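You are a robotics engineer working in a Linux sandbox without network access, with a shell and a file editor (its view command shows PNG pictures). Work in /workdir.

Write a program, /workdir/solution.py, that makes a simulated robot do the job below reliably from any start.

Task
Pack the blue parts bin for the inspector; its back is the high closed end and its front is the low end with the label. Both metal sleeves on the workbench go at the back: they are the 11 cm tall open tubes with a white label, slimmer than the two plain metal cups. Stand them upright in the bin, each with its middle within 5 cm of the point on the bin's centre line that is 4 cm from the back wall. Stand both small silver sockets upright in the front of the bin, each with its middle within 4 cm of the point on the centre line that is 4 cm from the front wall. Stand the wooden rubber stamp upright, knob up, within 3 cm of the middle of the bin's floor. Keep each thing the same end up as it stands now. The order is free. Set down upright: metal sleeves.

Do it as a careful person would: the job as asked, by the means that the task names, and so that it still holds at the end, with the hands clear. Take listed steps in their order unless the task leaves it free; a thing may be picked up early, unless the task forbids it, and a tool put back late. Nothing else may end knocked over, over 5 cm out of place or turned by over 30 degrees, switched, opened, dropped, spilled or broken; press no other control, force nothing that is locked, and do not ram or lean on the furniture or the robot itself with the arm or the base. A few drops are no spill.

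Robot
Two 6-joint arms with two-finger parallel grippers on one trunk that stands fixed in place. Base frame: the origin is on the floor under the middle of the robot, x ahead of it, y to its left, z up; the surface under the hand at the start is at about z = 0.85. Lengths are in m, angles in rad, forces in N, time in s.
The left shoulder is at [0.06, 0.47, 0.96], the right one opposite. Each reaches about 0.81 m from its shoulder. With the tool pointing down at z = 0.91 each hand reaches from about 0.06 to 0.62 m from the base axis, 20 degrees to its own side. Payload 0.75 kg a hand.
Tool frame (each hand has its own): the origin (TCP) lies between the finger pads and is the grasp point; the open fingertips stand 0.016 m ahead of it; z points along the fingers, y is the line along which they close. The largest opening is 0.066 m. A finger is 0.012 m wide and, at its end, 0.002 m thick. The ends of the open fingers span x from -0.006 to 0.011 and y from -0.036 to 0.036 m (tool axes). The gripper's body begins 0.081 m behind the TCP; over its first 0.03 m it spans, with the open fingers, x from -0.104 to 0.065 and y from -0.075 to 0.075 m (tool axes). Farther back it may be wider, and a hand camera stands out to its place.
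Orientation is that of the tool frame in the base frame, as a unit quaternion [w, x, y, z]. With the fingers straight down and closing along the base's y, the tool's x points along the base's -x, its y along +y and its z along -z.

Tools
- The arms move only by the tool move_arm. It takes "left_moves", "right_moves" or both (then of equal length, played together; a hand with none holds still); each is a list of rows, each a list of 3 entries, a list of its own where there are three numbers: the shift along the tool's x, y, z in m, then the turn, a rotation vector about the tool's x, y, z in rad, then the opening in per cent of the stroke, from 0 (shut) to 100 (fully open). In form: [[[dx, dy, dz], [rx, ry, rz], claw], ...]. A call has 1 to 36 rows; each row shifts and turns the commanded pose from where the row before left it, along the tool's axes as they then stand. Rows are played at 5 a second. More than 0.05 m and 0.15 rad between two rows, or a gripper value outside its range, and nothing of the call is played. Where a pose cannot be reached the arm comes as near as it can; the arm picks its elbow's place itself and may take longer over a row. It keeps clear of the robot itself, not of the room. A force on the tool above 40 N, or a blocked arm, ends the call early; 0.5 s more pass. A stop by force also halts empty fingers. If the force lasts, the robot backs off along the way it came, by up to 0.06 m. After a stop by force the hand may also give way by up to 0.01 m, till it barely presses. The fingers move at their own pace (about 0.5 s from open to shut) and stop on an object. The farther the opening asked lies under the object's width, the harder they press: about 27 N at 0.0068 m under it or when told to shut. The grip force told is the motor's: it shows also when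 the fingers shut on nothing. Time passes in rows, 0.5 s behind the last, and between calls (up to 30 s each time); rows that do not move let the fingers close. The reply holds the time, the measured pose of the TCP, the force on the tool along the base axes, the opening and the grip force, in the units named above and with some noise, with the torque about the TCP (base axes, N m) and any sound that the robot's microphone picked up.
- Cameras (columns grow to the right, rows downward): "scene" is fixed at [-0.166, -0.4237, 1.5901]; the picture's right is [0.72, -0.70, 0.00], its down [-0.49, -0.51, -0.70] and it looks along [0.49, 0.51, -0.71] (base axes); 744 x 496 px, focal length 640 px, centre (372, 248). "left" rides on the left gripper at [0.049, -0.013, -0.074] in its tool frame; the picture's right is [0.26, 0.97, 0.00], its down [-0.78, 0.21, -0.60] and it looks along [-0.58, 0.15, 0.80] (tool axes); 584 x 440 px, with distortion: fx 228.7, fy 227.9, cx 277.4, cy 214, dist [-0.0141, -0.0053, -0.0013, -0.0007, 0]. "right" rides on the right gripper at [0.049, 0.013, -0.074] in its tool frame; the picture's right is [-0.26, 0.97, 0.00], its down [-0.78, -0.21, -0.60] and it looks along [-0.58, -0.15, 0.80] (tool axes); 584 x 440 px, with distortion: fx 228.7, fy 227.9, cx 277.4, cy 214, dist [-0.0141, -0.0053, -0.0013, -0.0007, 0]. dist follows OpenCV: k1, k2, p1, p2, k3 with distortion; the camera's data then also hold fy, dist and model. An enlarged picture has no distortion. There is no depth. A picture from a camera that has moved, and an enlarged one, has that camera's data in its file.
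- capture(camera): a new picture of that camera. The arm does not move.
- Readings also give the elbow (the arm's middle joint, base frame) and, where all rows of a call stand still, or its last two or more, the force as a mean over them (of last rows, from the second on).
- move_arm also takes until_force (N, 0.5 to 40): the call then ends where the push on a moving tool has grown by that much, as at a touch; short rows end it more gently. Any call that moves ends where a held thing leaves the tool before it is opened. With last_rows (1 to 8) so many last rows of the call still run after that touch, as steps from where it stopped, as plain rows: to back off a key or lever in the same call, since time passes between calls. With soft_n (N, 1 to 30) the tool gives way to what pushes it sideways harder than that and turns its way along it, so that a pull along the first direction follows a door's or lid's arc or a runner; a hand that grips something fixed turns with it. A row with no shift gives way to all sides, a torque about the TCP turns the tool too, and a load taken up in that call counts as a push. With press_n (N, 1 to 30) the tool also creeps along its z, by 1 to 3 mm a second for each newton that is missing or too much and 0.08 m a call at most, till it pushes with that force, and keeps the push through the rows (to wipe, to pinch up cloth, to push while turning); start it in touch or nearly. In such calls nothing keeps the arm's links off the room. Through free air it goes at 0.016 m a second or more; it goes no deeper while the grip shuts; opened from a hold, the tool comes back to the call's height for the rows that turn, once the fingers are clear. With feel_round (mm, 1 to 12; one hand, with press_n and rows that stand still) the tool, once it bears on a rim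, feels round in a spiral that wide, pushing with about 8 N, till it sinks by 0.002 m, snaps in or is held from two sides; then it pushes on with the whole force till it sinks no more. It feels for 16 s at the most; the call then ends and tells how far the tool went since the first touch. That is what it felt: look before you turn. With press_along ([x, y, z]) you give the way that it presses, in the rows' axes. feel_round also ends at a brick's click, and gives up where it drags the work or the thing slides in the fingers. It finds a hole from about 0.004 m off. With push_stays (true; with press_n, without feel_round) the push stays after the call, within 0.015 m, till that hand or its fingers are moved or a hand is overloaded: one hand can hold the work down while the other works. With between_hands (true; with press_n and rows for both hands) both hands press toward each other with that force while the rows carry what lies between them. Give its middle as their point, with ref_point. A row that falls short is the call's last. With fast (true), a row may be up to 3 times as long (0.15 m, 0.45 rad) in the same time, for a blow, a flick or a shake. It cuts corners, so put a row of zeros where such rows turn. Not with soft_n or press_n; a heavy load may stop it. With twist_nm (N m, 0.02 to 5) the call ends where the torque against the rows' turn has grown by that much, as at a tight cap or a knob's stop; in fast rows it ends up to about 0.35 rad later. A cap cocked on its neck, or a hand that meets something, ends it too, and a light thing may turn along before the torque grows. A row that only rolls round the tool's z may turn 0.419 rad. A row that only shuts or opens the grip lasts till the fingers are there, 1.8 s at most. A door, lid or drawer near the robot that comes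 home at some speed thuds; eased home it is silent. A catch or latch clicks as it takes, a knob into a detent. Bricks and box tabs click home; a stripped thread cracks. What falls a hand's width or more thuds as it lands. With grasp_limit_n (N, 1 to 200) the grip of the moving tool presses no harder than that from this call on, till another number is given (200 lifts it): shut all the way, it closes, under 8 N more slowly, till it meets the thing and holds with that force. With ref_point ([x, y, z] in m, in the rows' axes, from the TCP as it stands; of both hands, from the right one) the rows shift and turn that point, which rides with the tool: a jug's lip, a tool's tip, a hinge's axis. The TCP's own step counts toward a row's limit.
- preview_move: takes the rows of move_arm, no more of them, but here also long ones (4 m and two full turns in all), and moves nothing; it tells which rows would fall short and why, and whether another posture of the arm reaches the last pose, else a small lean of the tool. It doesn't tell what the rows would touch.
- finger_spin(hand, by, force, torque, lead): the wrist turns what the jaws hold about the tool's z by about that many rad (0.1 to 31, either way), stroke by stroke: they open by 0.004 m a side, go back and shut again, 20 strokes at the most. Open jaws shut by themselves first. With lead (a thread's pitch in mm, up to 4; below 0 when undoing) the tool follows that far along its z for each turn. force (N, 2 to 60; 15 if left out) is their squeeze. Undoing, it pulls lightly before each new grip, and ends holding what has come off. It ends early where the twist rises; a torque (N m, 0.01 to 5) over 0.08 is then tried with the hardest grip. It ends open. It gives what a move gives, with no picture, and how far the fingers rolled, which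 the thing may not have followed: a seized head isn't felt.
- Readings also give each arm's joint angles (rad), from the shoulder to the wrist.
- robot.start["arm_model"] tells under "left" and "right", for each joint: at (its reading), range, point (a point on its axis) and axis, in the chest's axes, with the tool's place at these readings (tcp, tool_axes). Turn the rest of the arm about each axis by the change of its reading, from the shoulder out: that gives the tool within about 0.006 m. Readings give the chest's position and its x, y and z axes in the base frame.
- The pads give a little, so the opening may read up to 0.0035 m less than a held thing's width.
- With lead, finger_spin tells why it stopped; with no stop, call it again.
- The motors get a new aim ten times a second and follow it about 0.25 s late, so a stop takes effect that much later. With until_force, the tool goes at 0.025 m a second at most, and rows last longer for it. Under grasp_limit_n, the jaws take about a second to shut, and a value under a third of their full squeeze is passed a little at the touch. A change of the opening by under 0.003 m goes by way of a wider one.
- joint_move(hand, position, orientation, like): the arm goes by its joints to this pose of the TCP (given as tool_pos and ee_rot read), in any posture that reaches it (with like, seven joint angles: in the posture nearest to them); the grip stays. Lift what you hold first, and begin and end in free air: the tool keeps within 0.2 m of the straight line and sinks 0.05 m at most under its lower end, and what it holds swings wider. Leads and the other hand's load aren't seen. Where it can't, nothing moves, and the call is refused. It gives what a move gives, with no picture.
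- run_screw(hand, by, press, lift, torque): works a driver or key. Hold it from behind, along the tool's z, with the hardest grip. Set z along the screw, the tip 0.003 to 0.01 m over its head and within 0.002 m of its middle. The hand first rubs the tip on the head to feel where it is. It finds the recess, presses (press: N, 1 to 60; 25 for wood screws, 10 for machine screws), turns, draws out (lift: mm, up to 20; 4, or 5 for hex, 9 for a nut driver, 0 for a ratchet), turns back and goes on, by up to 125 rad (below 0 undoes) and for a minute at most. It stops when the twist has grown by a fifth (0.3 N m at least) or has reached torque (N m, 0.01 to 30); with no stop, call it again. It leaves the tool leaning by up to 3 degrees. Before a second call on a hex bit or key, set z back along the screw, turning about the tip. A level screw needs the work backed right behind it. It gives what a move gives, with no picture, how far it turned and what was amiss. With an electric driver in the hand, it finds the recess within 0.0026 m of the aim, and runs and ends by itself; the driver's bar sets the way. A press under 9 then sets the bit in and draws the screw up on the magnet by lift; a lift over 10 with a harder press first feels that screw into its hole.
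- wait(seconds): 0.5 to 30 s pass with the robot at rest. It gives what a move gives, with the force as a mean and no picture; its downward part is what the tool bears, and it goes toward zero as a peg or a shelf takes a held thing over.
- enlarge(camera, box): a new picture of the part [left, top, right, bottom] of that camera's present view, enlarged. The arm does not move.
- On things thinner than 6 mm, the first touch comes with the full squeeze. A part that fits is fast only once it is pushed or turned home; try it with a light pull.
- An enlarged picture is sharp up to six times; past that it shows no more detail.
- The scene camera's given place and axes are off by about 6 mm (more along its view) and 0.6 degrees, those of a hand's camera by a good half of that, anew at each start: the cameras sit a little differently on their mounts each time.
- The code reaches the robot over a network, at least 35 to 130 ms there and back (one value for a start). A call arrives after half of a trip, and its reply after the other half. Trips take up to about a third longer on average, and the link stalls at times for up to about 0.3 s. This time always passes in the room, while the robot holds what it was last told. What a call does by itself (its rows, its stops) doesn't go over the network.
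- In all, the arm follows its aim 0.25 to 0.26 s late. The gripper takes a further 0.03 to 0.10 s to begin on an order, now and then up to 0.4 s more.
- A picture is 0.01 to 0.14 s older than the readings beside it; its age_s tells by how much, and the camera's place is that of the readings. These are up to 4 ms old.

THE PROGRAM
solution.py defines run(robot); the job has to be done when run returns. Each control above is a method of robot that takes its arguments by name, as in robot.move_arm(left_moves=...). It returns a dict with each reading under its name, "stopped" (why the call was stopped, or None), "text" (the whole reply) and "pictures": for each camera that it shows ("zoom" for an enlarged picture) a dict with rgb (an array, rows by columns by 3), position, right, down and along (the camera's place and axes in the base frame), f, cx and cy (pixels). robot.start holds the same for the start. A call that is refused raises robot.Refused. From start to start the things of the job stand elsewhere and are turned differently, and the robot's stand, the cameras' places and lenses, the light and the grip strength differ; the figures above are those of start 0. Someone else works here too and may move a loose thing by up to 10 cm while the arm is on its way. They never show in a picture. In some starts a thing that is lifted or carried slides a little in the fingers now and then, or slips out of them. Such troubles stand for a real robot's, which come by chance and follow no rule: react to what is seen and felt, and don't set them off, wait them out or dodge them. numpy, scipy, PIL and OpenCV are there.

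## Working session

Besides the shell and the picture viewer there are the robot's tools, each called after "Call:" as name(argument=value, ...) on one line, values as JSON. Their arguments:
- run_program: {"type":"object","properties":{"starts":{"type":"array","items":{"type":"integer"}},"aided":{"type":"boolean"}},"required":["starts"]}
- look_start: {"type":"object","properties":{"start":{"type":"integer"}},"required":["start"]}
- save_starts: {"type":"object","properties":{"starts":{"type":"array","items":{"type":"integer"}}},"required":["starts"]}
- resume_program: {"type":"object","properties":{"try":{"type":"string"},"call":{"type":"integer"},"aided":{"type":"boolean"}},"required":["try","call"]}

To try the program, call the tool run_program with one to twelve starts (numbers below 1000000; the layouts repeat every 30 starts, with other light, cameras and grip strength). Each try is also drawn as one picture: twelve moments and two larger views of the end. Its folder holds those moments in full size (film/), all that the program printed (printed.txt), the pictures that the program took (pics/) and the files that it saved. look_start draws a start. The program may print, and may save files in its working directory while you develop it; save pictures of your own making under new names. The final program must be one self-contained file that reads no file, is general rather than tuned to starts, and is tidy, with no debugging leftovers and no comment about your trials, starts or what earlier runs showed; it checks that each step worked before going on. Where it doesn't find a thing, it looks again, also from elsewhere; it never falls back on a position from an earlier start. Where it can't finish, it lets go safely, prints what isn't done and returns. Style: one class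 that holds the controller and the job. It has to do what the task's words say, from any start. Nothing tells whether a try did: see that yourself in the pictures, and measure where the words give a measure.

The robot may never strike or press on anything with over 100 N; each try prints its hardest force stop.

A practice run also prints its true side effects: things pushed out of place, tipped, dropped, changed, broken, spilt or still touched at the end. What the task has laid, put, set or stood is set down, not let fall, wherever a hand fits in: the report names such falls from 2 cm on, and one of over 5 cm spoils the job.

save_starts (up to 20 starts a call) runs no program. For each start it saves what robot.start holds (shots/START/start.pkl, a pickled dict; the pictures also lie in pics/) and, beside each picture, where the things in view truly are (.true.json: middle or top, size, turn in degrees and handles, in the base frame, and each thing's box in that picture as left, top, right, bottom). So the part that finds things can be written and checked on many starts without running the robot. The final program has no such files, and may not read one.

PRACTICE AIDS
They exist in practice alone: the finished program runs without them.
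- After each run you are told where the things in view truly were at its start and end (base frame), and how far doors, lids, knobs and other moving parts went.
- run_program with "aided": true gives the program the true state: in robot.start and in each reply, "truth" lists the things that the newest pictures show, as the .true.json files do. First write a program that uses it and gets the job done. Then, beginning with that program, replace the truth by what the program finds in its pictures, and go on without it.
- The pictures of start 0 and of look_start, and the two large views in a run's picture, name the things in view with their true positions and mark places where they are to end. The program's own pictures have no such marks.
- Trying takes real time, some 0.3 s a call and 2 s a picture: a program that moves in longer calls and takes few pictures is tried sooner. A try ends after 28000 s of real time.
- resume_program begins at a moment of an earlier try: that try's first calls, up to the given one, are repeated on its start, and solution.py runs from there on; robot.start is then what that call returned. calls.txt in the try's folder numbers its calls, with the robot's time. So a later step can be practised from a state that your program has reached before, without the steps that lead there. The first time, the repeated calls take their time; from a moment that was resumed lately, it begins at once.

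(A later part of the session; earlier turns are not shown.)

```bash
cd /workdir; sed -n 861,1200p dev/main.py
```

```text
    def obstacles(self, moved, place):
        """What may be in the way of a thing at a place, as prisms with rounded corners.

        Each is a frame, two half lengths of its core, a radius around that and a height.
        The bin's walls are thickened on the side away from the place.
        """
        length, width = BIN_MOUTH
        if self.in_bin(place):
            prisms = [(shift(length), BIN_LIP, width, 0, BIN_HEIGHT),
                      (shift(-length - 0.008), 0.009, width, 0, BIN_FRONT_HEIGHT)]
            for side in (-1, 1):
                prisms += [(shift(y=side * (width + 0.009)), length, 0.009, 0, BIN_HEIGHT),
                           (shift(-length - 0.004, side * width), 0.004, BIN_POST, 0, BIN_HEIGHT)]
        else:
            prisms = [(np.eye(4), *BIN_TOP, 0.002, BIN_HEIGHT)]
        prisms = [(self.bin_pose @ shift(z=0.002) @ frame, *size) for frame, *size in prisms]
        for thing in self.things:
            if thing is not moved and thing.found:
                prisms += self.prisms(thing.kind, thing.pose)
        return prisms

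    @staticmethod
    def prisms(kind, pose):
        radius, height = SIZE[kind]
        prisms = [(pose, 0, 0, radius + (0 if kind in GOAL else 0.01), height)]
        if kind == "stamp":
            prisms.append((pose, *STAMP_BASE[:2], 0, STAMP_BASE[2]))
        if kind == "housing":
            prisms.append((pose, 0, 0, 0.125, 0.008))
        return prisms

    @staticmethod
    def clearance(prisms, poses, points):
        """For each pose of a set of points, its least distance from the prisms (up to 5 cm)."""
        least = np.full(len(poses), 0.05)
        if len(poses) == 0:
            return least
        extent = np.linalg.norm(points, axis=1).max() + 0.05
        points = np.c_[points, np.ones(len(points))].T.astype(np.float32)
        for frame, length, width, radius, height in prisms:
            local = (np.linalg.inv(frame @ shift(z=height / 2)) @ poses).astype(np.float32)
            if (abs(local[:, :2, 3]) - (length, width)).max(1).min() > extent + radius:
                continue
            x, y, z = [abs(local[:, i] @ points) - half
                       for i, half in enumerate((length, width, height / 2))]
            x, y, z = np.maximum(x, 0), np.maximum(y, 0), np.maximum(z, 0)
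            level = np.maximum(np.sqrt(x * x + y * y) - radius, 0)
            least = np.minimum(least, np.sqrt((level * level + z * z).min(1)))
        return least

    def hand_room(self, poses):
        """The open hand's least distance from the bin and the things, at each pose."""
        return self.clearance(self.obstacles(None, np.eye(4)), poses, self.hand_points(STROKE))

    @staticmethod
    def risk(clearance):
        """The cost of coming this close to something."""
        cost = np.minimum((0.008 / np.maximum(clearance, 0.001)) ** 2, np.maximum(40 - 12000 * clearance, 16))
        return np.where(clearance > 0.0005, cost, np.inf)

    def grips(self, kind, fallen):
        """Tool poses in a thing's frame, by heading and style, and each style's own cost.

        A fallen thing may also be held from the side or from its foot, a socket also askew.
        """
        pitches = np.r_[PITCHES, RIGHTING_PITCHES] if fallen else PITCHES
        styles = [(shift(z=height) @ TOOL_DOWN @ turn("y", pitch) @ shift(-PAD_X, 0, -depth), cost)
                  for (height, depth, cost), pitch in product(HOLDS[kind], pitches)]
        if fallen and kind != "stamp":
            styles += [(self.end_for_end(kind) @ pose, cost) for pose, cost in styles if pose[2, 2] > -0.85]
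        if fallen and kind == "socket":
            from_above = shift(z=SIZE[kind][1] / 2) @ turn("x", np.pi / 2)
            styles += [(from_above @ turn("z", skew) @ turn("y", pitch) @ shift(-PAD_X, 0, -0.011),
                        5 + 15 * abs(np.sin(2 * skew)))
                       for skew, pitch in product(HEADINGS, PITCHES[2:-2:2]) if abs(np.cos(skew)) > 0.1]
        poses, costs = map(np.array, zip(*styles))
        return turn("z", HEADINGS[:, None]) @ poses, costs

    @staticmethod
    def askew(kind, grip):
        """Whether a grip is by a socket's ends or corners, which serves only to lay it down."""
        return (kind == "socket") & (abs(grip[..., 2, 1]) > 0.25)

    def width(self, kind, grip):
        return np.where(self.askew(kind, grip), SIZE[kind][1], 2 * SIZE[kind][0])

    def open_gap(self, kind, grip):
        return np.minimum(self.width(kind, grip) + 0.0155, STROKE)

    def above(self, hand, place, grip, height):
        """The tool's pose with a thing held that high over a place, leaning if it must.

        The lowest part of the way runs square to the line along which the fingers close.
        """
        pose = shift(z=height) @ place @ grip
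        slope = pose[..., 2:3, 1]
        pose[..., :2, 3] -= pose[..., :2, 1] * slope / (1 - slope ** 2) * min(height, 0.04)
        return self.eased(hand, pose, np.linalg.inv(grip)[..., :3, 3])

    def grip_costs(self, hand, thing, place, grips, gap):
        """For each grip, the cost of taking up or setting down a thing at a place."""
        way = np.array([self.above(hand, place, grips, height) for height in (0, 0.06, 0.11, CARRY)])
        lean = np.arccos(np.clip((way[..., :3, 2] * (place @ grips)[:, :3, 2]).sum(-1), -1, 1))
        slant = np.arccos(np.clip(-way[0, :, 2, 2], -1, 1))
        sideways = abs((place @ grips)[:, 2, 1])
        possible = self.within_limits(hand, way).all(0) & (lean[0] < 0.07) & (lean[-1] < 0.6)
        possible &= ~self.askew(thing.kind, grips) | (abs(place[2, 2]) < 0.5)
        costs = np.where(possible, 0, np.inf)
        costs += (lean[0] / 0.03) ** 2 + (lean[2] / 0.2) ** 2 + (slant / 0.7) ** 2 + (sideways / 0.25) ** 2
        costs += (np.maximum(self.stretch(hand, way[0]) - 0.55, 0) / 0.03) ** 2

        body = self.thing_points(thing.kind)
        prisms, points = self.obstacles(thing, place), self.hand_points(gap)
        heights = way[0, :, 2, :3] @ points.T + way[0, :, 2, 3:] - self.ground(place)
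        room = heights[:, points[:, 2] < -0.01].min(1) - 0.004
        costs += np.minimum(heights.min(1) / 0.001 - 1, 0) ** 2 + np.where(heights.min(1) < -0.004, np.inf, 0)
        for level, poses in enumerate(way[:3]):
            some = possible & (room > 0.0005) & ((lean[level] + sideways > 0.01) | (level == 0))
            around = self.clearance(prisms, poses[some] @ np.linalg.inv(grips[some]), body)
            if place is thing.pose:
                around += 0.004 if level else 1
            room[some] = np.minimum.reduce(
                [room[some], around, self.clearance(prisms, poses[some], points)])
        return costs + self.risk(room)

    def costs_at(self, thing, places, grips):
        """Grip costs by hand, place, heading and style."""
        costs = np.full((len(HANDS), len(places), *grips.shape[:2]), np.inf)
        gaps = self.open_gap(thing.kind, grips)
        for (arm, hand), (number, place), gap in product(enumerate(HANDS), enumerate(places), np.unique(gaps)):
            poses = place @ grips
            some = ((gaps == gap) & (poses[..., 2, 2] < -0.53) & (abs(poses[..., 2, 1]) < 0.55)
                    & (self.stretch(hand, poses) < 0.6))
            if some.any():
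                costs[arm, number][some] = self.grip_costs(hand, thing, place, grips[some], gap)
                if place is not thing.pose:
                    costs[arm, number][some] += self.heading_costs(thing, place).min()
        return costs

    def ground(self, place):
        return BENCH + BIN_FLOOR * self.in_bin(place)

    def heading_costs(self, thing, place):
        """The cost of a thing's resting at a place, by how it is turned about its axis.

        One whose ends are in doubt is to show the robot the side that it lay on.
        """
        poses = place @ turn("z", HEADINGS)
        if not thing.ends_known:
            return 10 * (1 - poses[:, 0, 1])
        if thing.kind != "stamp":
            return np.zeros(len(HEADINGS))
        prisms = self.obstacles(thing, place)
        for slot in self.slots("sleeve"):
            prisms += self.prisms("sleeve", slot)
        base = np.array(list(product(np.linspace(-1, 1, 7), (-1, 0, 1), (0.2,)))) * STAMP_BASE
        return self.risk(self.clearance(prisms, poses, base) * (abs(poses[:, 2, 0]) < 0.1))

    def slots(self, kind):
        """Places in the bin for a kind of thing, well within what the job allows."""
        spots = np.array(list(product(*SLOTS[kind])))
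        spots = spots[np.hypot(spots[:, 0] - GOAL[kind][0], spots[:, 1]) < GOAL[kind][1] - 0.007]
        return self.bin_pose @ shift(*spots.T, BIN_FLOOR)

    def slot_costs(self, thing, slots, grips):
        """Grip costs at the slots, with what each slot costs a like thing that is to follow."""
        costs = self.costs_at(thing, slots, grips)
        spots = (np.linalg.inv(self.bin_pose) @ slots)[:, :2, 3]
        centre, allowed = GOAL[thing.kind]
        costs += (np.hypot(spots[:, 0] - centre, spots[:, 1])[:, None, None] / allowed) ** 4
        if any(other.kind == thing.kind and other is not thing and not self.is_packed(other)
               for other in self.things):
            apart = np.linalg.norm((spots[:, None] - spots) / [0.045, 0.027], axis=2) > 1
            later = np.where(apart, np.minimum(costs.min((0, 2, 3)), 50), 50).min(1)
            costs += (later - later.min())[:, None, None]
        return costs

    def rests(self, thing, fallen):
        """Places to stand a thing for a while, in the bin and among the things, or to lay it."""
        grid = np.array(list(product(np.arange(0.15, 0.6, 0.03), np.arange(-0.48, 0.49, 0.03))))
        bench = [shift(x, y, BENCH) for x, y in grid if not self.in_bin(shift(x, y))
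                 and cv2.pointPolygonTest(self.work_area, (x, y), True) > -0.005]
        floor = [self.bin_pose @ shift(x, y, BIN_FLOOR)
                 for x, y in product(np.arange(-2, 4) * 0.02, np.arange(-2, 3) * 0.014)]
        lying = [place @ turn("z", heading) @ self.postures(thing.kind, True)[0]
                 for place, heading in product(bench[::3], HEADINGS[::2])]
        return bench + (floor if thing.ends_known else []) + (lying if fallen else [])

    def best_move(self, thing, grips, picks, places, costs):
        """The cheapest way to take a thing to one of these places, given the grips' costs."""
        best = SimpleNamespace(cost=np.inf)
        turned = np.arange(len(HEADINGS))[:, None] - np.arange(len(HEADINGS))
        for (arm, hand), (number, place) in product(enumerate(HANDS), enumerate(places)):
            total = costs[arm, number, :, None] + picks[arm]
            if total.min() < best.cost:
                rolls = self.joints(hand, np.array([place, thing.pose])[:, None, None] @ grips)[..., 5]
                total += abs(rolls[0, :, None] - rolls[1]) * (0.2 + 2 * abs(grips[0, :, 2, 0]))
                by_heading = self.heading_costs(thing, place)
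                total += by_heading[turned, None] - by_heading.min()
            if total.min() < best.cost:
                put, taken, style = np.unravel_index(total.argmin(), total.shape)
                best = SimpleNamespace(cost=total.min(), hand=hand, grip=grips[taken, style],
                                       place=place @ turn("z", HEADINGS[put - taken]))
        return best

    def plan(self, thing, held=None):
        """A thing's next move: into its slot, or to a rest from which that is easier.

        With `held`, a move under way, its hand and grip are the only ones to begin with.
        """
        fallen = (held.place if held else thing.pose)[2, 2] < 0.9
        grips, style_costs = self.grips(thing.kind, fallen)
        if held:
            grips = np.concatenate([grips, turn("z", HEADINGS[:, None]) @ held.grip], 1)
            picks = np.full((len(HANDS), *grips.shape[:2]), np.inf)
            picks[HANDS.index(held.hand), 0, -1] = 0
            style_costs = np.r_[style_costs + REGRIP, 1000]
        else:
            picks = self.costs_at(thing, [thing.pose], grips)[:, 0] + style_costs
        slots = self.slots(thing.kind)
        at_slots = self.slot_costs(thing, slots, grips)
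        direct = self.best_move(thing, grips, picks, slots if thing.ends_known else [], at_slots)
        if direct.cost < picks.min() + (at_slots + style_costs).min() + REGRIP * max(thing.moves - 4, 1):
            return direct
        rests = self.rests(thing, fallen)
        near_edge = [10 * max(0.33 - rest[0, 3], 0) * (not self.in_bin(rest)) for rest in rests]
        at_rests = self.costs_at(thing, rests, grips) + np.reshape(near_edge, (-1, 1, 1))
        once_held = np.minimum(at_slots.min((1, 2), keepdims=True), 1000 if held else np.inf)
        for _ in range(2):
            onward = (at_rests + style_costs + once_held).min((0, 2, 3), keepdims=True)
            by_rests = at_rests + REGRIP + onward
            once_held = np.minimum(once_held, by_rests.min((1, 2), keepdims=True))
        relay = self.best_move(thing, grips, picks, rests, by_rests)
        return min(direct, relay, key=lambda move: move.cost)

    def is_packed(self, thing):
        place = np.linalg.inv(self.bin_pose) @ thing.pose
        centre, allowed = GOAL[thing.kind]
        return (thing.found and thing.set_down and place[2, 2] > 0.99
                and np.hypot(place[0, 3] - centre, place[1, 3]) < allowed - 0.002)

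    # --------------------------------------------------------------- looking around

    def look_from(self, hand, spot, stations, zoom=1):
        """Views of a spot on the bench from those stations at which the empty hand is safe."""
        self.make_ready(hand)
        self.opening[hand] = 100.0
        target, views = np.r_[spot[:2], BENCH + 0.04], []
        for span, rise, swing, roll in stations:
            pose = self.viewpoint(hand, target, span, rise, swing, roll * SIDE[hand])
            if self.within_limits(hand, pose) and self.hand_room(pose[None]) > 0.025:
                self.cruise(hand, pose)
                views.append(self.look(hand, target, zoom))
        return views

    def overview(self, hand):
        """Views of a hand's half of the bench."""
        return [view for (x, y), station in OVERVIEW
                for view in self.look_from(hand, (x, y * SIDE[hand]), [station])]

    @staticmethod
    def agreement(views):
        """The part of the bin's expected edges that the last fit has found in these views."""
        return sum(view.matched for view in views) / (sum(view.expected for view in views) + 5)

    def survey(self):
        """Look at the bench and the bin from all sides and calibrate on the bin.

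        Gives the hand cameras' views, or none if the bin doesn't fit them.
        """
        self.estimate, self.doubt = np.zeros(len(FIRST_DOUBT)), np.diag(FIRST_DOUBT ** 2)
        for hand in HANDS:
            self.park(hand)
        views = [self.look("scene")]
        for hand in HANDS:
            views += self.overview(hand)
            self.estimate[BIN] = self.search_bin(views)
            views += self.look_from(hand, self.estimate[BIN], ROUND_THE_BIN)
            self.calibrate_mount(hand, views)
        self.estimate[BIN] = self.search_bin(views)
        self.calibrate(views, (40, 30, 20, 12, 6, 4, 3, 3))
        fits = [self.agreement([view]) > 0.35 for view in views[1:] if view.expected > 25]
        return views[1:] if len(fits) > 8 and np.mean(fits) > 0.85 else []

    def take_stock(self, views):
        """List the things and the obstacles, and mark out where things may be set down."""
        self.first_views = views
        for kind, count in COUNT.items():
            sightings = self.search(views, kind, (0, 0), 1)
            for _ in range(count):
                thing = SimpleNamespace(kind=kind, pose=self.bin_pose, found=False, ends_known=True,
                                        set_down=False, searches=0, moves=0)
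                self.things.append(thing)
                for likeness, pose in sightings:
                    if likeness > CONVINCING[kind] and self.may_be(thing, views, likeness, pose):
                        thing.pose, thing.found = pose, True
                        break
        corners = np.array(list(product((-1, 1), (-1, 1), (0,)))) * np.r_[np.subtract(BIN_TOP, 0.03), 0]
        spots = [thing.pose[:3, 3] for thing in self.parts if thing.found]
        self.work_area = cv2.convexHull(
            np.float32([*spots, *carry_points(self.bin_pose, corners)])[:, :2].copy())

    @property
    def parts(self):
        """The things that are to be packed."""
        return [thing for thing in self.things if thing.kind in GOAL]

    def may_be(self, thing, views, likeness, pose):
        """Whether a sighting can be of this thing, and is not of the bin or of another thing."""
        radius, height = SIZE[thing.kind]
        core = np.outer(np.linspace(0.25, 0.75, 5) * height, (0, 0, 1))
        if self.clearance(self.obstacles(thing, pose), pose[None], core) < 0.3 * radius:
            return False
        return thing.kind != "sleeve" or self.refine_flat(views, "cup", pose, 0.004)[1] < likeness

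    def refine_flat(self, views, kind, pose, step):
        """The likeliest pose, and its likeness, of a thing slid a little over its ground."""
        round_on_end = kind != "stamp" and abs(pose[2, 2]) > 0.99
        axes = shift(*self.middle(kind, pose))
        return self.refine(views, kind, pose, axes, (step, step, 0, 0, 0, 0 if round_on_end else 0.04))

    def shows(self, view, kind, pose):
        """Whether a view has a thing at this pose near and in plain sight."""
        points = carry_points(pose, self.thing_points(kind) * (0.8, 0.8, 1))
        plain = (sample(view.free, self.project(view, points)[None])[0] > 0.99) & ~self.hidden(view, kind, points)
        return plain.mean() > 0.72 and np.linalg.norm(points.mean(0) - view.pose[:3, 3]) < 0.002 * view.focal[0]

    def review(self, views):
        """Check the parts in plain sight: one that isn't there is lost, one close by is measured."""
        for thing in self.parts:
            showing = [view for view in views if thing.found and self.shows(view, thing.kind, thing.pose)]
            if showing:
                aside = min(np.linalg.norm((view.pose - thing.pose)[:2, 3]) for view in showing)
                pose, likeness = self.refine_flat(showing, thing.kind, thing.pose, 0.0015 + 0.005 * aside)
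                thing.found = likeness > 0.85 * CONVINCING[thing.kind]
                if thing.found and aside < 0.17:
                    thing.pose = pose

    def track_bin(self, views):
```

```bash
cd /workdir; sed -n 1201,1540p dev/main.py; cat dev/harness.py dev/lg.sh dev/ed.py
```

```text
        """Fit the bin's place anew and take its contents along. False if it doesn't fit."""
        before, estimate, doubt = self.bin_pose, self.estimate, self.doubt
        contents = [thing for thing in self.parts if self.in_bin(thing.pose)]
        for moved in (False, True):
            self.estimate, self.doubt = estimate.copy(), doubt.copy()
            self.doubt[BIN, BIN] += np.diag(FIRST_DOUBT[BIN] * (1 if moved else 0.04)) ** 2
            if moved:
                self.estimate[BIN] = self.search_bin([*views, self.look("scene")])
            self.calibrate(views, (40, 30, 20) * moved + (12, 8, 5, 3))
            if self.agreement(views) > 0.35:
                for thing in contents:
                    thing.pose = self.bin_pose @ np.linalg.inv(before) @ thing.pose
                return True
        self.estimate, self.doubt = estimate, doubt
        for view in views:
            view.pose = self.camera_pose(view, estimate)
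        return False

    def hands_by_distance(self, spot):
        return sorted(HANDS, key=lambda hand: np.linalg.norm(SHOULDER[hand][:2] - spot[:2]))

    def sightings(self, views, thing, spot, reach):
        """Poses near a spot at which a part may stand or lie, the likeliest and nearest first.

        Nothing lay at first, so what looked like a lying thing even then counts for less.
        """
        if not views:
            return []
        found = self.search(views, thing.kind, spot, reach)
        for likeness, pose in self.search(views, thing.kind, spot, reach, fallen=True):
            before = self.likeness(self.first_views, thing.kind, pose[None])[0]
            found.append((likeness - max(before - 0.15, 0), pose))
        found.sort(key=lambda sighting: min(np.linalg.norm(sighting[1][:2, 3] - spot[:2]), 0.2) - sighting[0])
        return [pose for likeness, pose in found
                if likeness > 0.7 * CONVINCING[thing.kind] and self.may_be(thing, views, likeness, pose)]

    def close_fits(self, views, kind, pose):
        """A thing fitted to each enlarged view that shows it: the view, the pose, the likeness."""
        return [(view.enlarged, *self.refine_flat([view.enlarged], kind, pose, 0.002))
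                for view in views if self.shows(view.enlarged, kind, pose)]

    def tell_ends(self, kind, fits):
        """By how much the marks speak for a thing's fitted poses, against those end for end."""
        if kind == "stamp" or not fits:
            return float(kind == "stamp")
        spins = turn("z", np.radians(np.arange(0, 360, 5)))
        ways = np.concatenate([spins, self.end_for_end(kind) @ spins])
        scores = np.mean([self.likeness([view], kind, pose @ ways, self.marks) for view, pose, _ in fits], 0)
        return scores[:len(spins)].max() - scores[len(spins):].max()

    def examine(self, thing, spot):
        """Look closely whether a part is at a spot, and which way round. True if it is there.

        Where no mark shows, its top is taken to point as before, or away from where it fell.
        """
        views, fits = [], []
        for hand in self.hands_by_distance(spot):
            if len(fits) < 2:
                views += self.look_from(hand, spot, ROUND_A_SPOT, zoom=3)
                options = [(pose, self.close_fits(views, thing.kind, pose))
                           for pose in self.sightings(views, thing, spot, 1.7 * SIZE[thing.kind][0])]
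                pose, fits = max(options, default=(None, []),
                                 key=lambda option: sum(fit[2] - CLOSE_PROOF for fit in option[1]))
        if sum(fit[2] - CLOSE_PROOF for fit in fits) <= 0:
            return False
        verdict = self.tell_ends(thing.kind, fits)
        if abs(verdict) < MARK_PROOF and thing.kind == "sleeve":
            for hand in HANDS:
                self.park(hand)
            scene = self.look("scene", self.middle(thing.kind, pose), zoom=3)
            verdict += self.tell_ends(thing.kind, self.close_fits([scene], thing.kind, pose))
        marked = abs(verdict) > MARK_PROOF
        if not marked:
            verdict = pose[:3, 2] @ (thing.pose[:3, 2] + 3 * (self.middle(thing.kind, pose) - thing.pose[:3, 3]) * (1, 1, 0))
        thing.ends_known = marked or pose[2, 2] > 0.9
        thing.pose, thing.found = pose if verdict > 0 else pose @ self.end_for_end(thing.kind), True
        return True

    def find_again(self, thing):
        """Look for a lost part: around its last place with each hand, then all over."""
        spot = self.middle(thing.kind, thing.pose)
        hands = self.hands_by_distance(spot)
        views, examined = [], []
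        for hand, reach in zip(hands + hands[::-1], (0.17, 0.3, 0, 1)):
            more = self.look_from(hand, spot, ROUND_A_SPOT) if 0 < reach < 1 else self.overview(hand)
            if self.in_bin(thing.pose):
                self.track_bin(more)
            views += more
            self.review(views)
            for pose in self.sightings(views, thing, spot, reach)[:3]:
                middle = self.middle(thing.kind, pose)
                if all(np.linalg.norm(middle - other) > SIZE[thing.kind][0] for other in examined):
                    if self.examine(thing, middle):
                        return True
                    examined.append(middle)
        return False

    # --------------------------------------------------------------------- handling

    def holds(self, hand, thing):
        return self.opening[hand] == 0 and self.gap(hand) > 0.6 * SIZE[thing.kind][0]

    def lower(self, hand, place, grip, heights):
        """Creep down over a place, height by height, or till the ground is felt.

        False if the hand is stopped or held off on the way.
        """
        for height in heights:
            pose = self.above(hand, place, grip, height)
            allowed, sunk = min(0.003 + 0.3 * abs(height), 0.02), 0
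            for _ in range(4):
                if not self.creep(hand, shift(z=sunk) @ pose, 0.022 + height / 5):
                    return False
                miss = (self.tool_pose(hand) - pose)[:3, 3]
                down = height + miss[2] < 0.006
                if self.support(hand) > (TOUCHING if down else PRESSING):
                    return down
                aside, sunk = np.linalg.norm(miss[:2]), np.clip(miss[2], -0.004, 0)
                if aside < 0.002 + 0.01 * height and miss[2] < allowed:
                    break
            if aside > 0.006 or miss[2] > allowed + 0.006:
                return False
        return True

    def lift(self, hand, place, grip, top=CARRY):
        """Go back up over a place, slowly at first. True if the hand was not stopped."""
        now = (self.tool_pose(hand) - place @ grip)[2, 3]
        return all(self.creep(hand, self.above(hand, place, grip, height), 0.025 + height / 2)
                   for height in (0.015, 0.04, 0.07, 0.11, CARRY) if now + 0.01 < height <= top)

    def take(self, thing, move):
        """Reach for a thing, watching it and its neighbours, and grip it. True if it is held."""
        hand, grip, planned = move.hand, move.grip, thing.pose
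        known = [other for other in self.parts if other.found]
        self.make_ready(hand)
        self.opening[hand] = float(100 * self.open_gap(thing.kind, grip) / STROKE)
        if not self.cruise(hand, self.above(hand, planned, grip, CARRY)):
            return False
        for heights in ((), (0.135, 0.105), (0.08, 0.058)):
            if not self.lower(hand, thing.pose, grip, heights):
                return False
            self.review([self.look(hand)])
            if (not all(other.found for other in known)
                    or np.linalg.norm((thing.pose - planned)[:3, 3]) > 0.008):
                return False
        if not self.lower(hand, thing.pose, grip, (0.04, 0.022, 0.007, 0)):
            return False
        self.set_gap(hand, 0)
        if not self.holds(hand, thing) or self.gap(hand) > self.width(thing.kind, grip) + 0.004:
            self.set_gap(hand, self.open_gap(thing.kind, move.grip))
            thing.found = False
            return False
        off = step_between(thing.pose @ grip, self.tool_pose(hand))
        move.grip = grip @ nudge(off * (1, 0, 1, 0, 1, 0))  # the pads have put the rest right
        return True

    def fit_in_hand(self, view, kind, tool, believed):
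        """The pose of a held thing, and its likeness.

        A slide or a swing between the pads has to show the more clearly the farther it goes.
        """
        pads = tool @ shift(PAD_X, 0, 0.005) @ turn("y", np.arctan2(-tool[2, 0], -tool[2, 2]))
        ball, play = 0.04 * (kind == "stamp"), 0.05 * SIZE[kind][0]
        start, likeness = self.refine([view], kind, believed, believed, (play, play, 0, 0, 0, ball))
        from_pads = np.linalg.inv(pads) @ start

        def proof(poses):
            slide = np.linalg.inv(pads) @ poses @ np.linalg.inv(from_pads)
            least, per_swing = SLIDE_PROOF[kind]
            sunk = slide[..., 2, 3]
            return least + per_swing * abs(slide[..., 0, 2]) + np.maximum(5 * sunk, -30 * sunk)

        across, swing, drop = np.array(list(product(
            range(-3, 4), np.arange(-9, 10) * 0.1, np.arange(4) * 0.0015))).T
        fits = [(likeness, start, likeness)]
        for depth in np.arange(-0.003, 0.04, 0.006):
            poses = (pads @ shift(across * (0.0012 + 0.05 * depth), 0, depth + drop)
                     @ turn("y", swing) @ from_pads)
            best = (self.likeness([view], kind, poses) - proof(poses)).argmax()
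            steps = (0.0005, 0.0007, 0.001, ball, 0.04 if swing[best] else ball, ball)
            pose, likeness = self.refine([view], kind, poses[best], pads, steps)
            fits.append((likeness - proof(pose), pose, likeness))
        return max(fits, key=lambda fit: fit[0])[1:]

    def look_past(self, thing, move):
        """Measure how a thing now sits in the hand, and give the view with it left out."""
        view, tool = self.look(move.hand), self.tool_pose(move.hand)
        pose, likeness = self.fit_in_hand(view, thing.kind, tool, tool @ np.linalg.inv(move.grip))
        if likeness > CONVINCING[thing.kind]:
            move.grip = np.linalg.inv(pose) @ tool
        thing.pose = tool @ np.linalg.inv(move.grip)
        points = self.outline(thing.kind, (np.linalg.inv(thing.pose) @ view.pose)[None, :3, 3])[0][0]
        hull = cv2.convexHull(self.project(view, carry_points(thing.pose, points)).astype(np.int32))
        cv2.fillConvexPoly(view.free, hull, 0)
        cv2.polylines(view.free, [hull], True, 0, 9)
        view.edges = None
        return view

    def carry(self, thing, move):
        """Take a held thing to high above its place. True if it gets there."""
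        load = carry_points(np.linalg.inv(move.grip), self.thing_points(thing.kind))
        top = self.above(move.hand, move.place, move.grip, CARRY)
        return self.cruise(move.hand, top, load) and self.holds(move.hand, thing)

    def bring(self, thing, move):
        """Carry a held thing over its place, look, and choose the place anew. True if it is there."""
        hand = move.hand
        for looks_left in (2, 1, 0):
            top = self.above(hand, move.place, move.grip, CARRY)
            if not self.carry(thing, move):
                return False
            if not looks_left:
                break
            view = self.look_past(thing, move)
            if self.in_bin(move.place):
                self.track_bin([view])
            self.review([view])
            update = self.plan(thing, move)
            if update.cost == np.inf:
                return False
            move.place = update.place
            change = step_between(top, self.above(hand, move.place, move.grip, CARRY))
            if np.linalg.norm(change[:3]) < 0.025 and np.linalg.norm(change[3:]) < 0.2:
                break
        return True

    def set_down(self, thing, move, slack):
        """Lower a held thing till it is borne. True if that is within `slack` of its place."""
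        hand = move.hand
        if self.lower(hand, move.place, move.grip, (0.148, 0.13, 0.1, 0.065, 0.035)):
            self.look_past(thing, move)
            lead = self.lead[hand]
            landed = self.lower(hand, move.place, move.grip, (0.02, *np.arange(8, -13, -5) / 1000))
            self.relax(hand, lead)
            if landed:
                return self.holds(hand, thing)
        if not self.holds(hand, thing):
            return False
        self.look_past(thing, move)
        return np.linalg.norm((thing.pose - move.place)[:3, 3]) < slack

    def transfer(self, thing, move):
        """Carry out one planned move of a thing; failing that, put it back."""
        hand = move.hand
        if not self.take(thing, move):
            self.lift(hand, thing.pose, move.grip)
            return
        origin, thing.found, thing.set_down = thing.pose, False, False
        first_grip = move.grip
        self.lift(hand, origin, move.grip)
        for slack in (0.007, 0.012, 0.02, np.inf):
            if not self.holds(hand, thing):
                thing.pose = self.tool_pose(hand) @ np.linalg.inv(move.grip)
                self.rise(hand)
                return
            if slack == np.inf:
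                move.place, move.grip = origin, first_grip
                self.carry(thing, move)
                self.lower(hand, origin, first_grip, (0.13, 0.1, *np.arange(70, -11, -5) / 1000))
            elif self.bring(thing, move):
                if self.set_down(thing, move, slack):
                    break
                self.lift(hand, move.place, move.grip)
        self.set_gap(hand, self.open_gap(thing.kind, move.grip))
        thing.pose, thing.found, thing.set_down = move.place, True, True
        self.lift(hand, move.place, move.grip, 0.07)
        self.review([self.look(hand)])
        self.lift(hand, move.place, move.grip)
        if not thing.ends_known:
            self.examine(thing, self.middle(thing.kind, thing.pose))

    # ---------------------------------------------------------------------- the job

    def inspect(self):
        """Look into the bin with both hands and check what stands in it."""
        views = [view for hand in HANDS
                 for view in self.look_from(hand, self.estimate[BIN], ROUND_A_SPOT[1:], zoom=2.4)]
        self.track_bin(views)
        self.review(views)
        for thing in self.parts:
            fits = self.close_fits(views, thing.kind, thing.pose)
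            thing.found &= sum(fit[2] - CLOSE_PROOF for fit in fits) >= 0

    def step(self):
        """Find or move the next part that needs it. False if there is nothing more to try.

        The low things go first, but one that is hard to find or to get at waits for the others.
        """
        order = sorted(self.parts, key=lambda thing: (
            thing.searches, thing.found, list(GOAL).index(thing.kind), -thing.pose[1, 3]))
        best, chosen = SimpleNamespace(cost=np.inf), None
        for thing in order:
            if not thing.found and thing.searches < 3:
                thing.searches += not self.find_again(thing)
                return True
            if thing.found and not self.is_packed(thing) and thing.moves < 12:
                move = self.plan(thing)
                if move.cost < best.cost:
                    best, chosen = move, thing
                if move.cost < (np.inf if self.in_bin(thing.pose) else AWKWARD):
                    break
        if chosen:
            chosen.moves += 1
            self.transfer(chosen, best)
        return chosen is not None

    def pack(self):
        views = self.survey() or self.survey()
        if not views:
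            return
        self.take_stock(views)
        for _ in range(4):
            for _ in range(40):
                if not self.step():
                    break
            self.inspect()
            if not self.step():
                return

    def run(self):
        self.pack()
        for hand in HANDS:
            self.park(hand)
        left = [thing.kind for thing in self.parts if not self.is_packed(thing)]
        if not self.things:
            print("Not done: the bin was not found, nothing is packed.")
        elif left:
            print(f"Not done: not standing in its place in the bin: {', '.join(left)}.")
        else:
            print("The bin is packed.")


def run(robot):
    BinPacker(robot).run()
"""dev only: runs the program with tracing; the program itself never sees the truth"""
import os,sys,pickle,time,traceback,shutil; os.environ['OMP_NUM_THREADS']='1'; os.environ['OPENBLAS_NUM_THREADS']='1'
from main import *
import main
from rec import Rec,things,first_views
np.set_printoptions(suppress=True,linewidth=220,precision=1)
NAME={'socket':'socket','sleeve':'metal sleeve','stamp':'rubber stamp','cup':'filter bowl','housing':'filter housing'}
def mm(v): return '('+','.join('%.0f'%(1e3*x) for x in v)+')'
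class Traced(BinPacker):
    def at(s): return '[%d t%.0f]'%(s.robot.n,s.readings['time'])
    def say(s,*a): print(s.at(),*a)
    def note(s,*a): s.say('**',*a); s.notes.append(' '.join(map(str,(s.robot.n,)+a)))
    def G(s):
        B=s.robot.truth.get('parts bin')
        return None if not B else s.bin_pose@np.linalg.inv(s.bin_frame(np.r_[B[0]['centre'][:2],np.radians(B[0]['yaw']+90)]))
    def vs(s,kind,pose):
        c=(pose@shift(z=SIZE[kind][1]/2))[:3,3]; o='%s%s'%(kind,mm(c)); G=s.G(); T=s.robot.truth.get(NAME[kind])
        if pose[2,2]<.9995: o+=' tilt%.0f'%np.degrees(np.arccos(max(pose[2,2],-1)))
        if G is not None and T:
            t=min(T,key=lambda t:np.linalg.norm(t['centre']-c)); o+=' err%s T%s'%(mm(c-carry_points(G,np.array([t['centre']]))[0]),t.get('tilt'))
        return o
    def snap(s): pickle.dump({k:v for k,v in s.__dict__.items() if k not in('robot','readings','first_views')},open('state_%d.pkl'%s.robot.n,'wb'))
    def survey(s):
        V=super().survey(); s.say('survey',len(V),' '.join('%d'%(100*s.agreement([v])) for v in V if v.expected>25),'bin',mm(s.estimate[BIN]))
        if not V: s.note('survey failed')
        return V
    def take_stock(s,views):
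        super().take_stock(views); s.say('stock',' | '.join(s.vs(t.kind,t.pose) if t.found else t.kind+' MISSING' for t in s.things))
        for t in s.things:
            if not t.found: s.note('not in stock',t.kind)
        pickle.dump([SimpleNamespace(**{**vars(v),'rgb':v.rgb.astype(np.uint8),'free':v.free.astype(np.uint8),'edges':None}) for v in views],open('first.pkl','wb'))
    def search(s,views,kind,centre,reach,fallen=False):
        r=super().search(views,kind,centre,reach,fallen); s.say('  search',kind,fallen,len(views),'%.2f'%reach,' '.join('%.2f%s'%(l,mm(s.middle(kind,p)[:2])) for l,p in r[:5])); return r
    def close_fits(s,views,kind,pose):
        r=super().close_fits(views,kind,pose); s.say('  close',s.vs(kind,pose),' '.join('%.2f'%f[2] for f in r)); return r
    def tell_ends(s,kind,fits):
        r=super().tell_ends(kind,fits); s.say('  ends %.2f'%r); return r
    def examine(s,thing,spot):
        r=super().examine(thing,spot); (s.say if r else s.note)(' examine',r,mm(spot),s.vs(thing.kind,thing.pose) if r else '',thing.ends_known); return r
    def review(s,views):
        f=[t for t in s.parts if t.found]; s.L=[]; super().review(views); s.say(' review',' | '.join(s.L)); s.L=None
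        for t in f:
            if not t.found: s.note('lost',s.vs(t.kind,t.pose))
    def refine_flat(s,views,kind,pose,step):
        p,l=super().refine_flat(views,kind,pose,step)
        if getattr(s,'L',None) is not None: s.L.append('%.2f %s'%(l,s.vs(kind,p)))
        return p,l
    def track_bin(s,views):
        e=s.estimate[BIN].copy(); r=super().track_bin(views); s.say(' bin',r,'%.2f'%s.agreement(views),[v.expected for v in views],mm(s.estimate[BIN]-e))
        if not r or abs(s.estimate[BIN]-e)[:2].max()>.006: s.note('bin',r,mm(s.estimate[BIN]-e))
        return r
    def plan(s,thing,held=None):
        m=super().plan(thing,held)
        if m.cost==np.inf: s.note('no plan',thing.kind,bool(held)); s.snap()
        else: s.say('replan' if held else 'PLAN',thing.kind,m.hand,'cost %.1f pitch %.0f'%(m.cost,np.degrees(np.arctan2(m.grip[2,0],-m.grip[2,2]))),'to',('bin'+mm((np.linalg.inv(s.bin_pose)@m.place)[:2,3])) if s.in_bin(m.place) else mm(m.place[:2,3]),'up %.0f'%m.place[2,2])
        return m
    def creep(s,hand,pose,*a):
        r=super().creep(hand,pose,*a); s.C=getattr(s,'C',[])+[mm((s.tool_pose(hand)-pose)[:3,3]).replace('-0','0')]; return r
    def lower(s,hand,place,grip,steps,*a):
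        s.C=[]; r=super().lower(hand,place,grip,steps,*a)
        if steps: (s.say if r else s.note)(' lower',r,steps[-1],''.join(s.C if r else s.C[-2:]),s.readings[hand+'_wrist_force'],'%.1f'%s.support(hand))
        return r
    def lift(s,*a):
        s.C=[]; r=super().lift(*a); s.say(' lift',r,''.join(s.C)); return r
    def set_gap(s,hand,gap,**k):
        f=s.readings[hand+'_wrist_force']; t=s.tool_pose(hand)[:3,3]; T=[x for k_ in GOAL for x in s.robot.truth.get(NAME[k_],[])]; o=''
        if T: x=min(T,key=lambda x:np.linalg.norm(x['centre'][:2]-t[:2])); o='foot %.0f tilt %s'%(1e3*(x['foot_top_z'][0]-BENCH),x['tilt'])
        r=super().set_gap(hand,gap,**k); s.say(' gap %.0f -> %.1f'%(gap*1e3,s.gap(hand)*1e3),f,o); return r
    def look_past(s,thing,move):
        g=move.grip; v=super().look_past(thing,move); d=step_between(np.linalg.inv(g),np.linalg.inv(move.grip)); a=np.degrees(np.linalg.norm(d[3:]))
        (s.note if a>8 or np.linalg.norm(d[:3])>.008 else s.say)(' in hand',mm(d[:3]),'%.0f deg'%a,s.vs(thing.kind,thing.pose)); return v
    def take(s,thing,move):
        r=super().take(thing,move)
        if not r: s.note('take failed',thing.kind)
        return r
    def bring(s,thing,move):
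        r=super().bring(thing,move)
        if not r: s.note('bring failed',thing.kind)
        return r
    def set_down(s,thing,*a):
        r=super().set_down(thing,*a)
        if not r: s.note('set_down failed',thing.kind)
        return r
    def step(s): s.snap(); return super().step()
    def find_again(s,thing):
        r=super().find_again(thing); s.note('find_again',r,s.vs(thing.kind,thing.pose)); return r
def run(robot,resume=None):
    out=sys.stdout; sys.stdout=open('log.txt','w',1); shutil.copy(main.__file__,'main_used.txt'); R=Rec(robot); t0=time.process_time()
    if resume:
        b=Traced.__new__(Traced); b.__dict__.update(pickle.load(open(resume,'rb'))); b.robot=R; b.first_views=first_views(os.path.dirname(resume)); b.readings=R.wait(seconds=.5); b.survey=lambda:[0]; b.take_stock=lambda v:0; b.snap=lambda:0
    else: b=Traced(R)
    b.notes=R.notes
    try: b.run()
    except Exception: traceback.print_exc(file=sys.stdout); b.notes.append(traceback.format_exc()[-400:])
    sys.stdout.close(); sys.stdout=out
    print('; '.join(b.notes)[-700:]); print(open('log.txt').readlines()[-1].strip(),'cpu %.0f'%(time.process_time()-t0))
# lg.sh run from to
awk -v a=$2 -v b=$3 '{ if (match($0,/^\[[0-9]+/)) n=substr($0,2,RLENGTH-1)+0; if (n>=a && n<=b) print }' /workdir/runs/$1/log.txt | cut -c1-${4:-230}
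def sub(f,*pairs):
    f='/workdir/'+(f if '/' in f else 'src/'+f); s=open(f).read()
    for a,b in zip(pairs[::2],pairs[1::2]):
        assert s.count(a)==1,(f,s.count(a),a); s=s.replace(a,b)
    open(f,'w').write(s)
def meth(f,name,new):
    import re
    f='/workdir/src/'+f; s=open(f).read()
    m=re.search(r'(    @\w+\n)?    def %s\(.*?(?=\n    (@|def |# ---)|\Z)'%name,s,re.S); assert m,name
    open(f,'w').write(s[:m.start()]+new.lstrip('\n')+s[m.end()+(0 if new else 1):])
```

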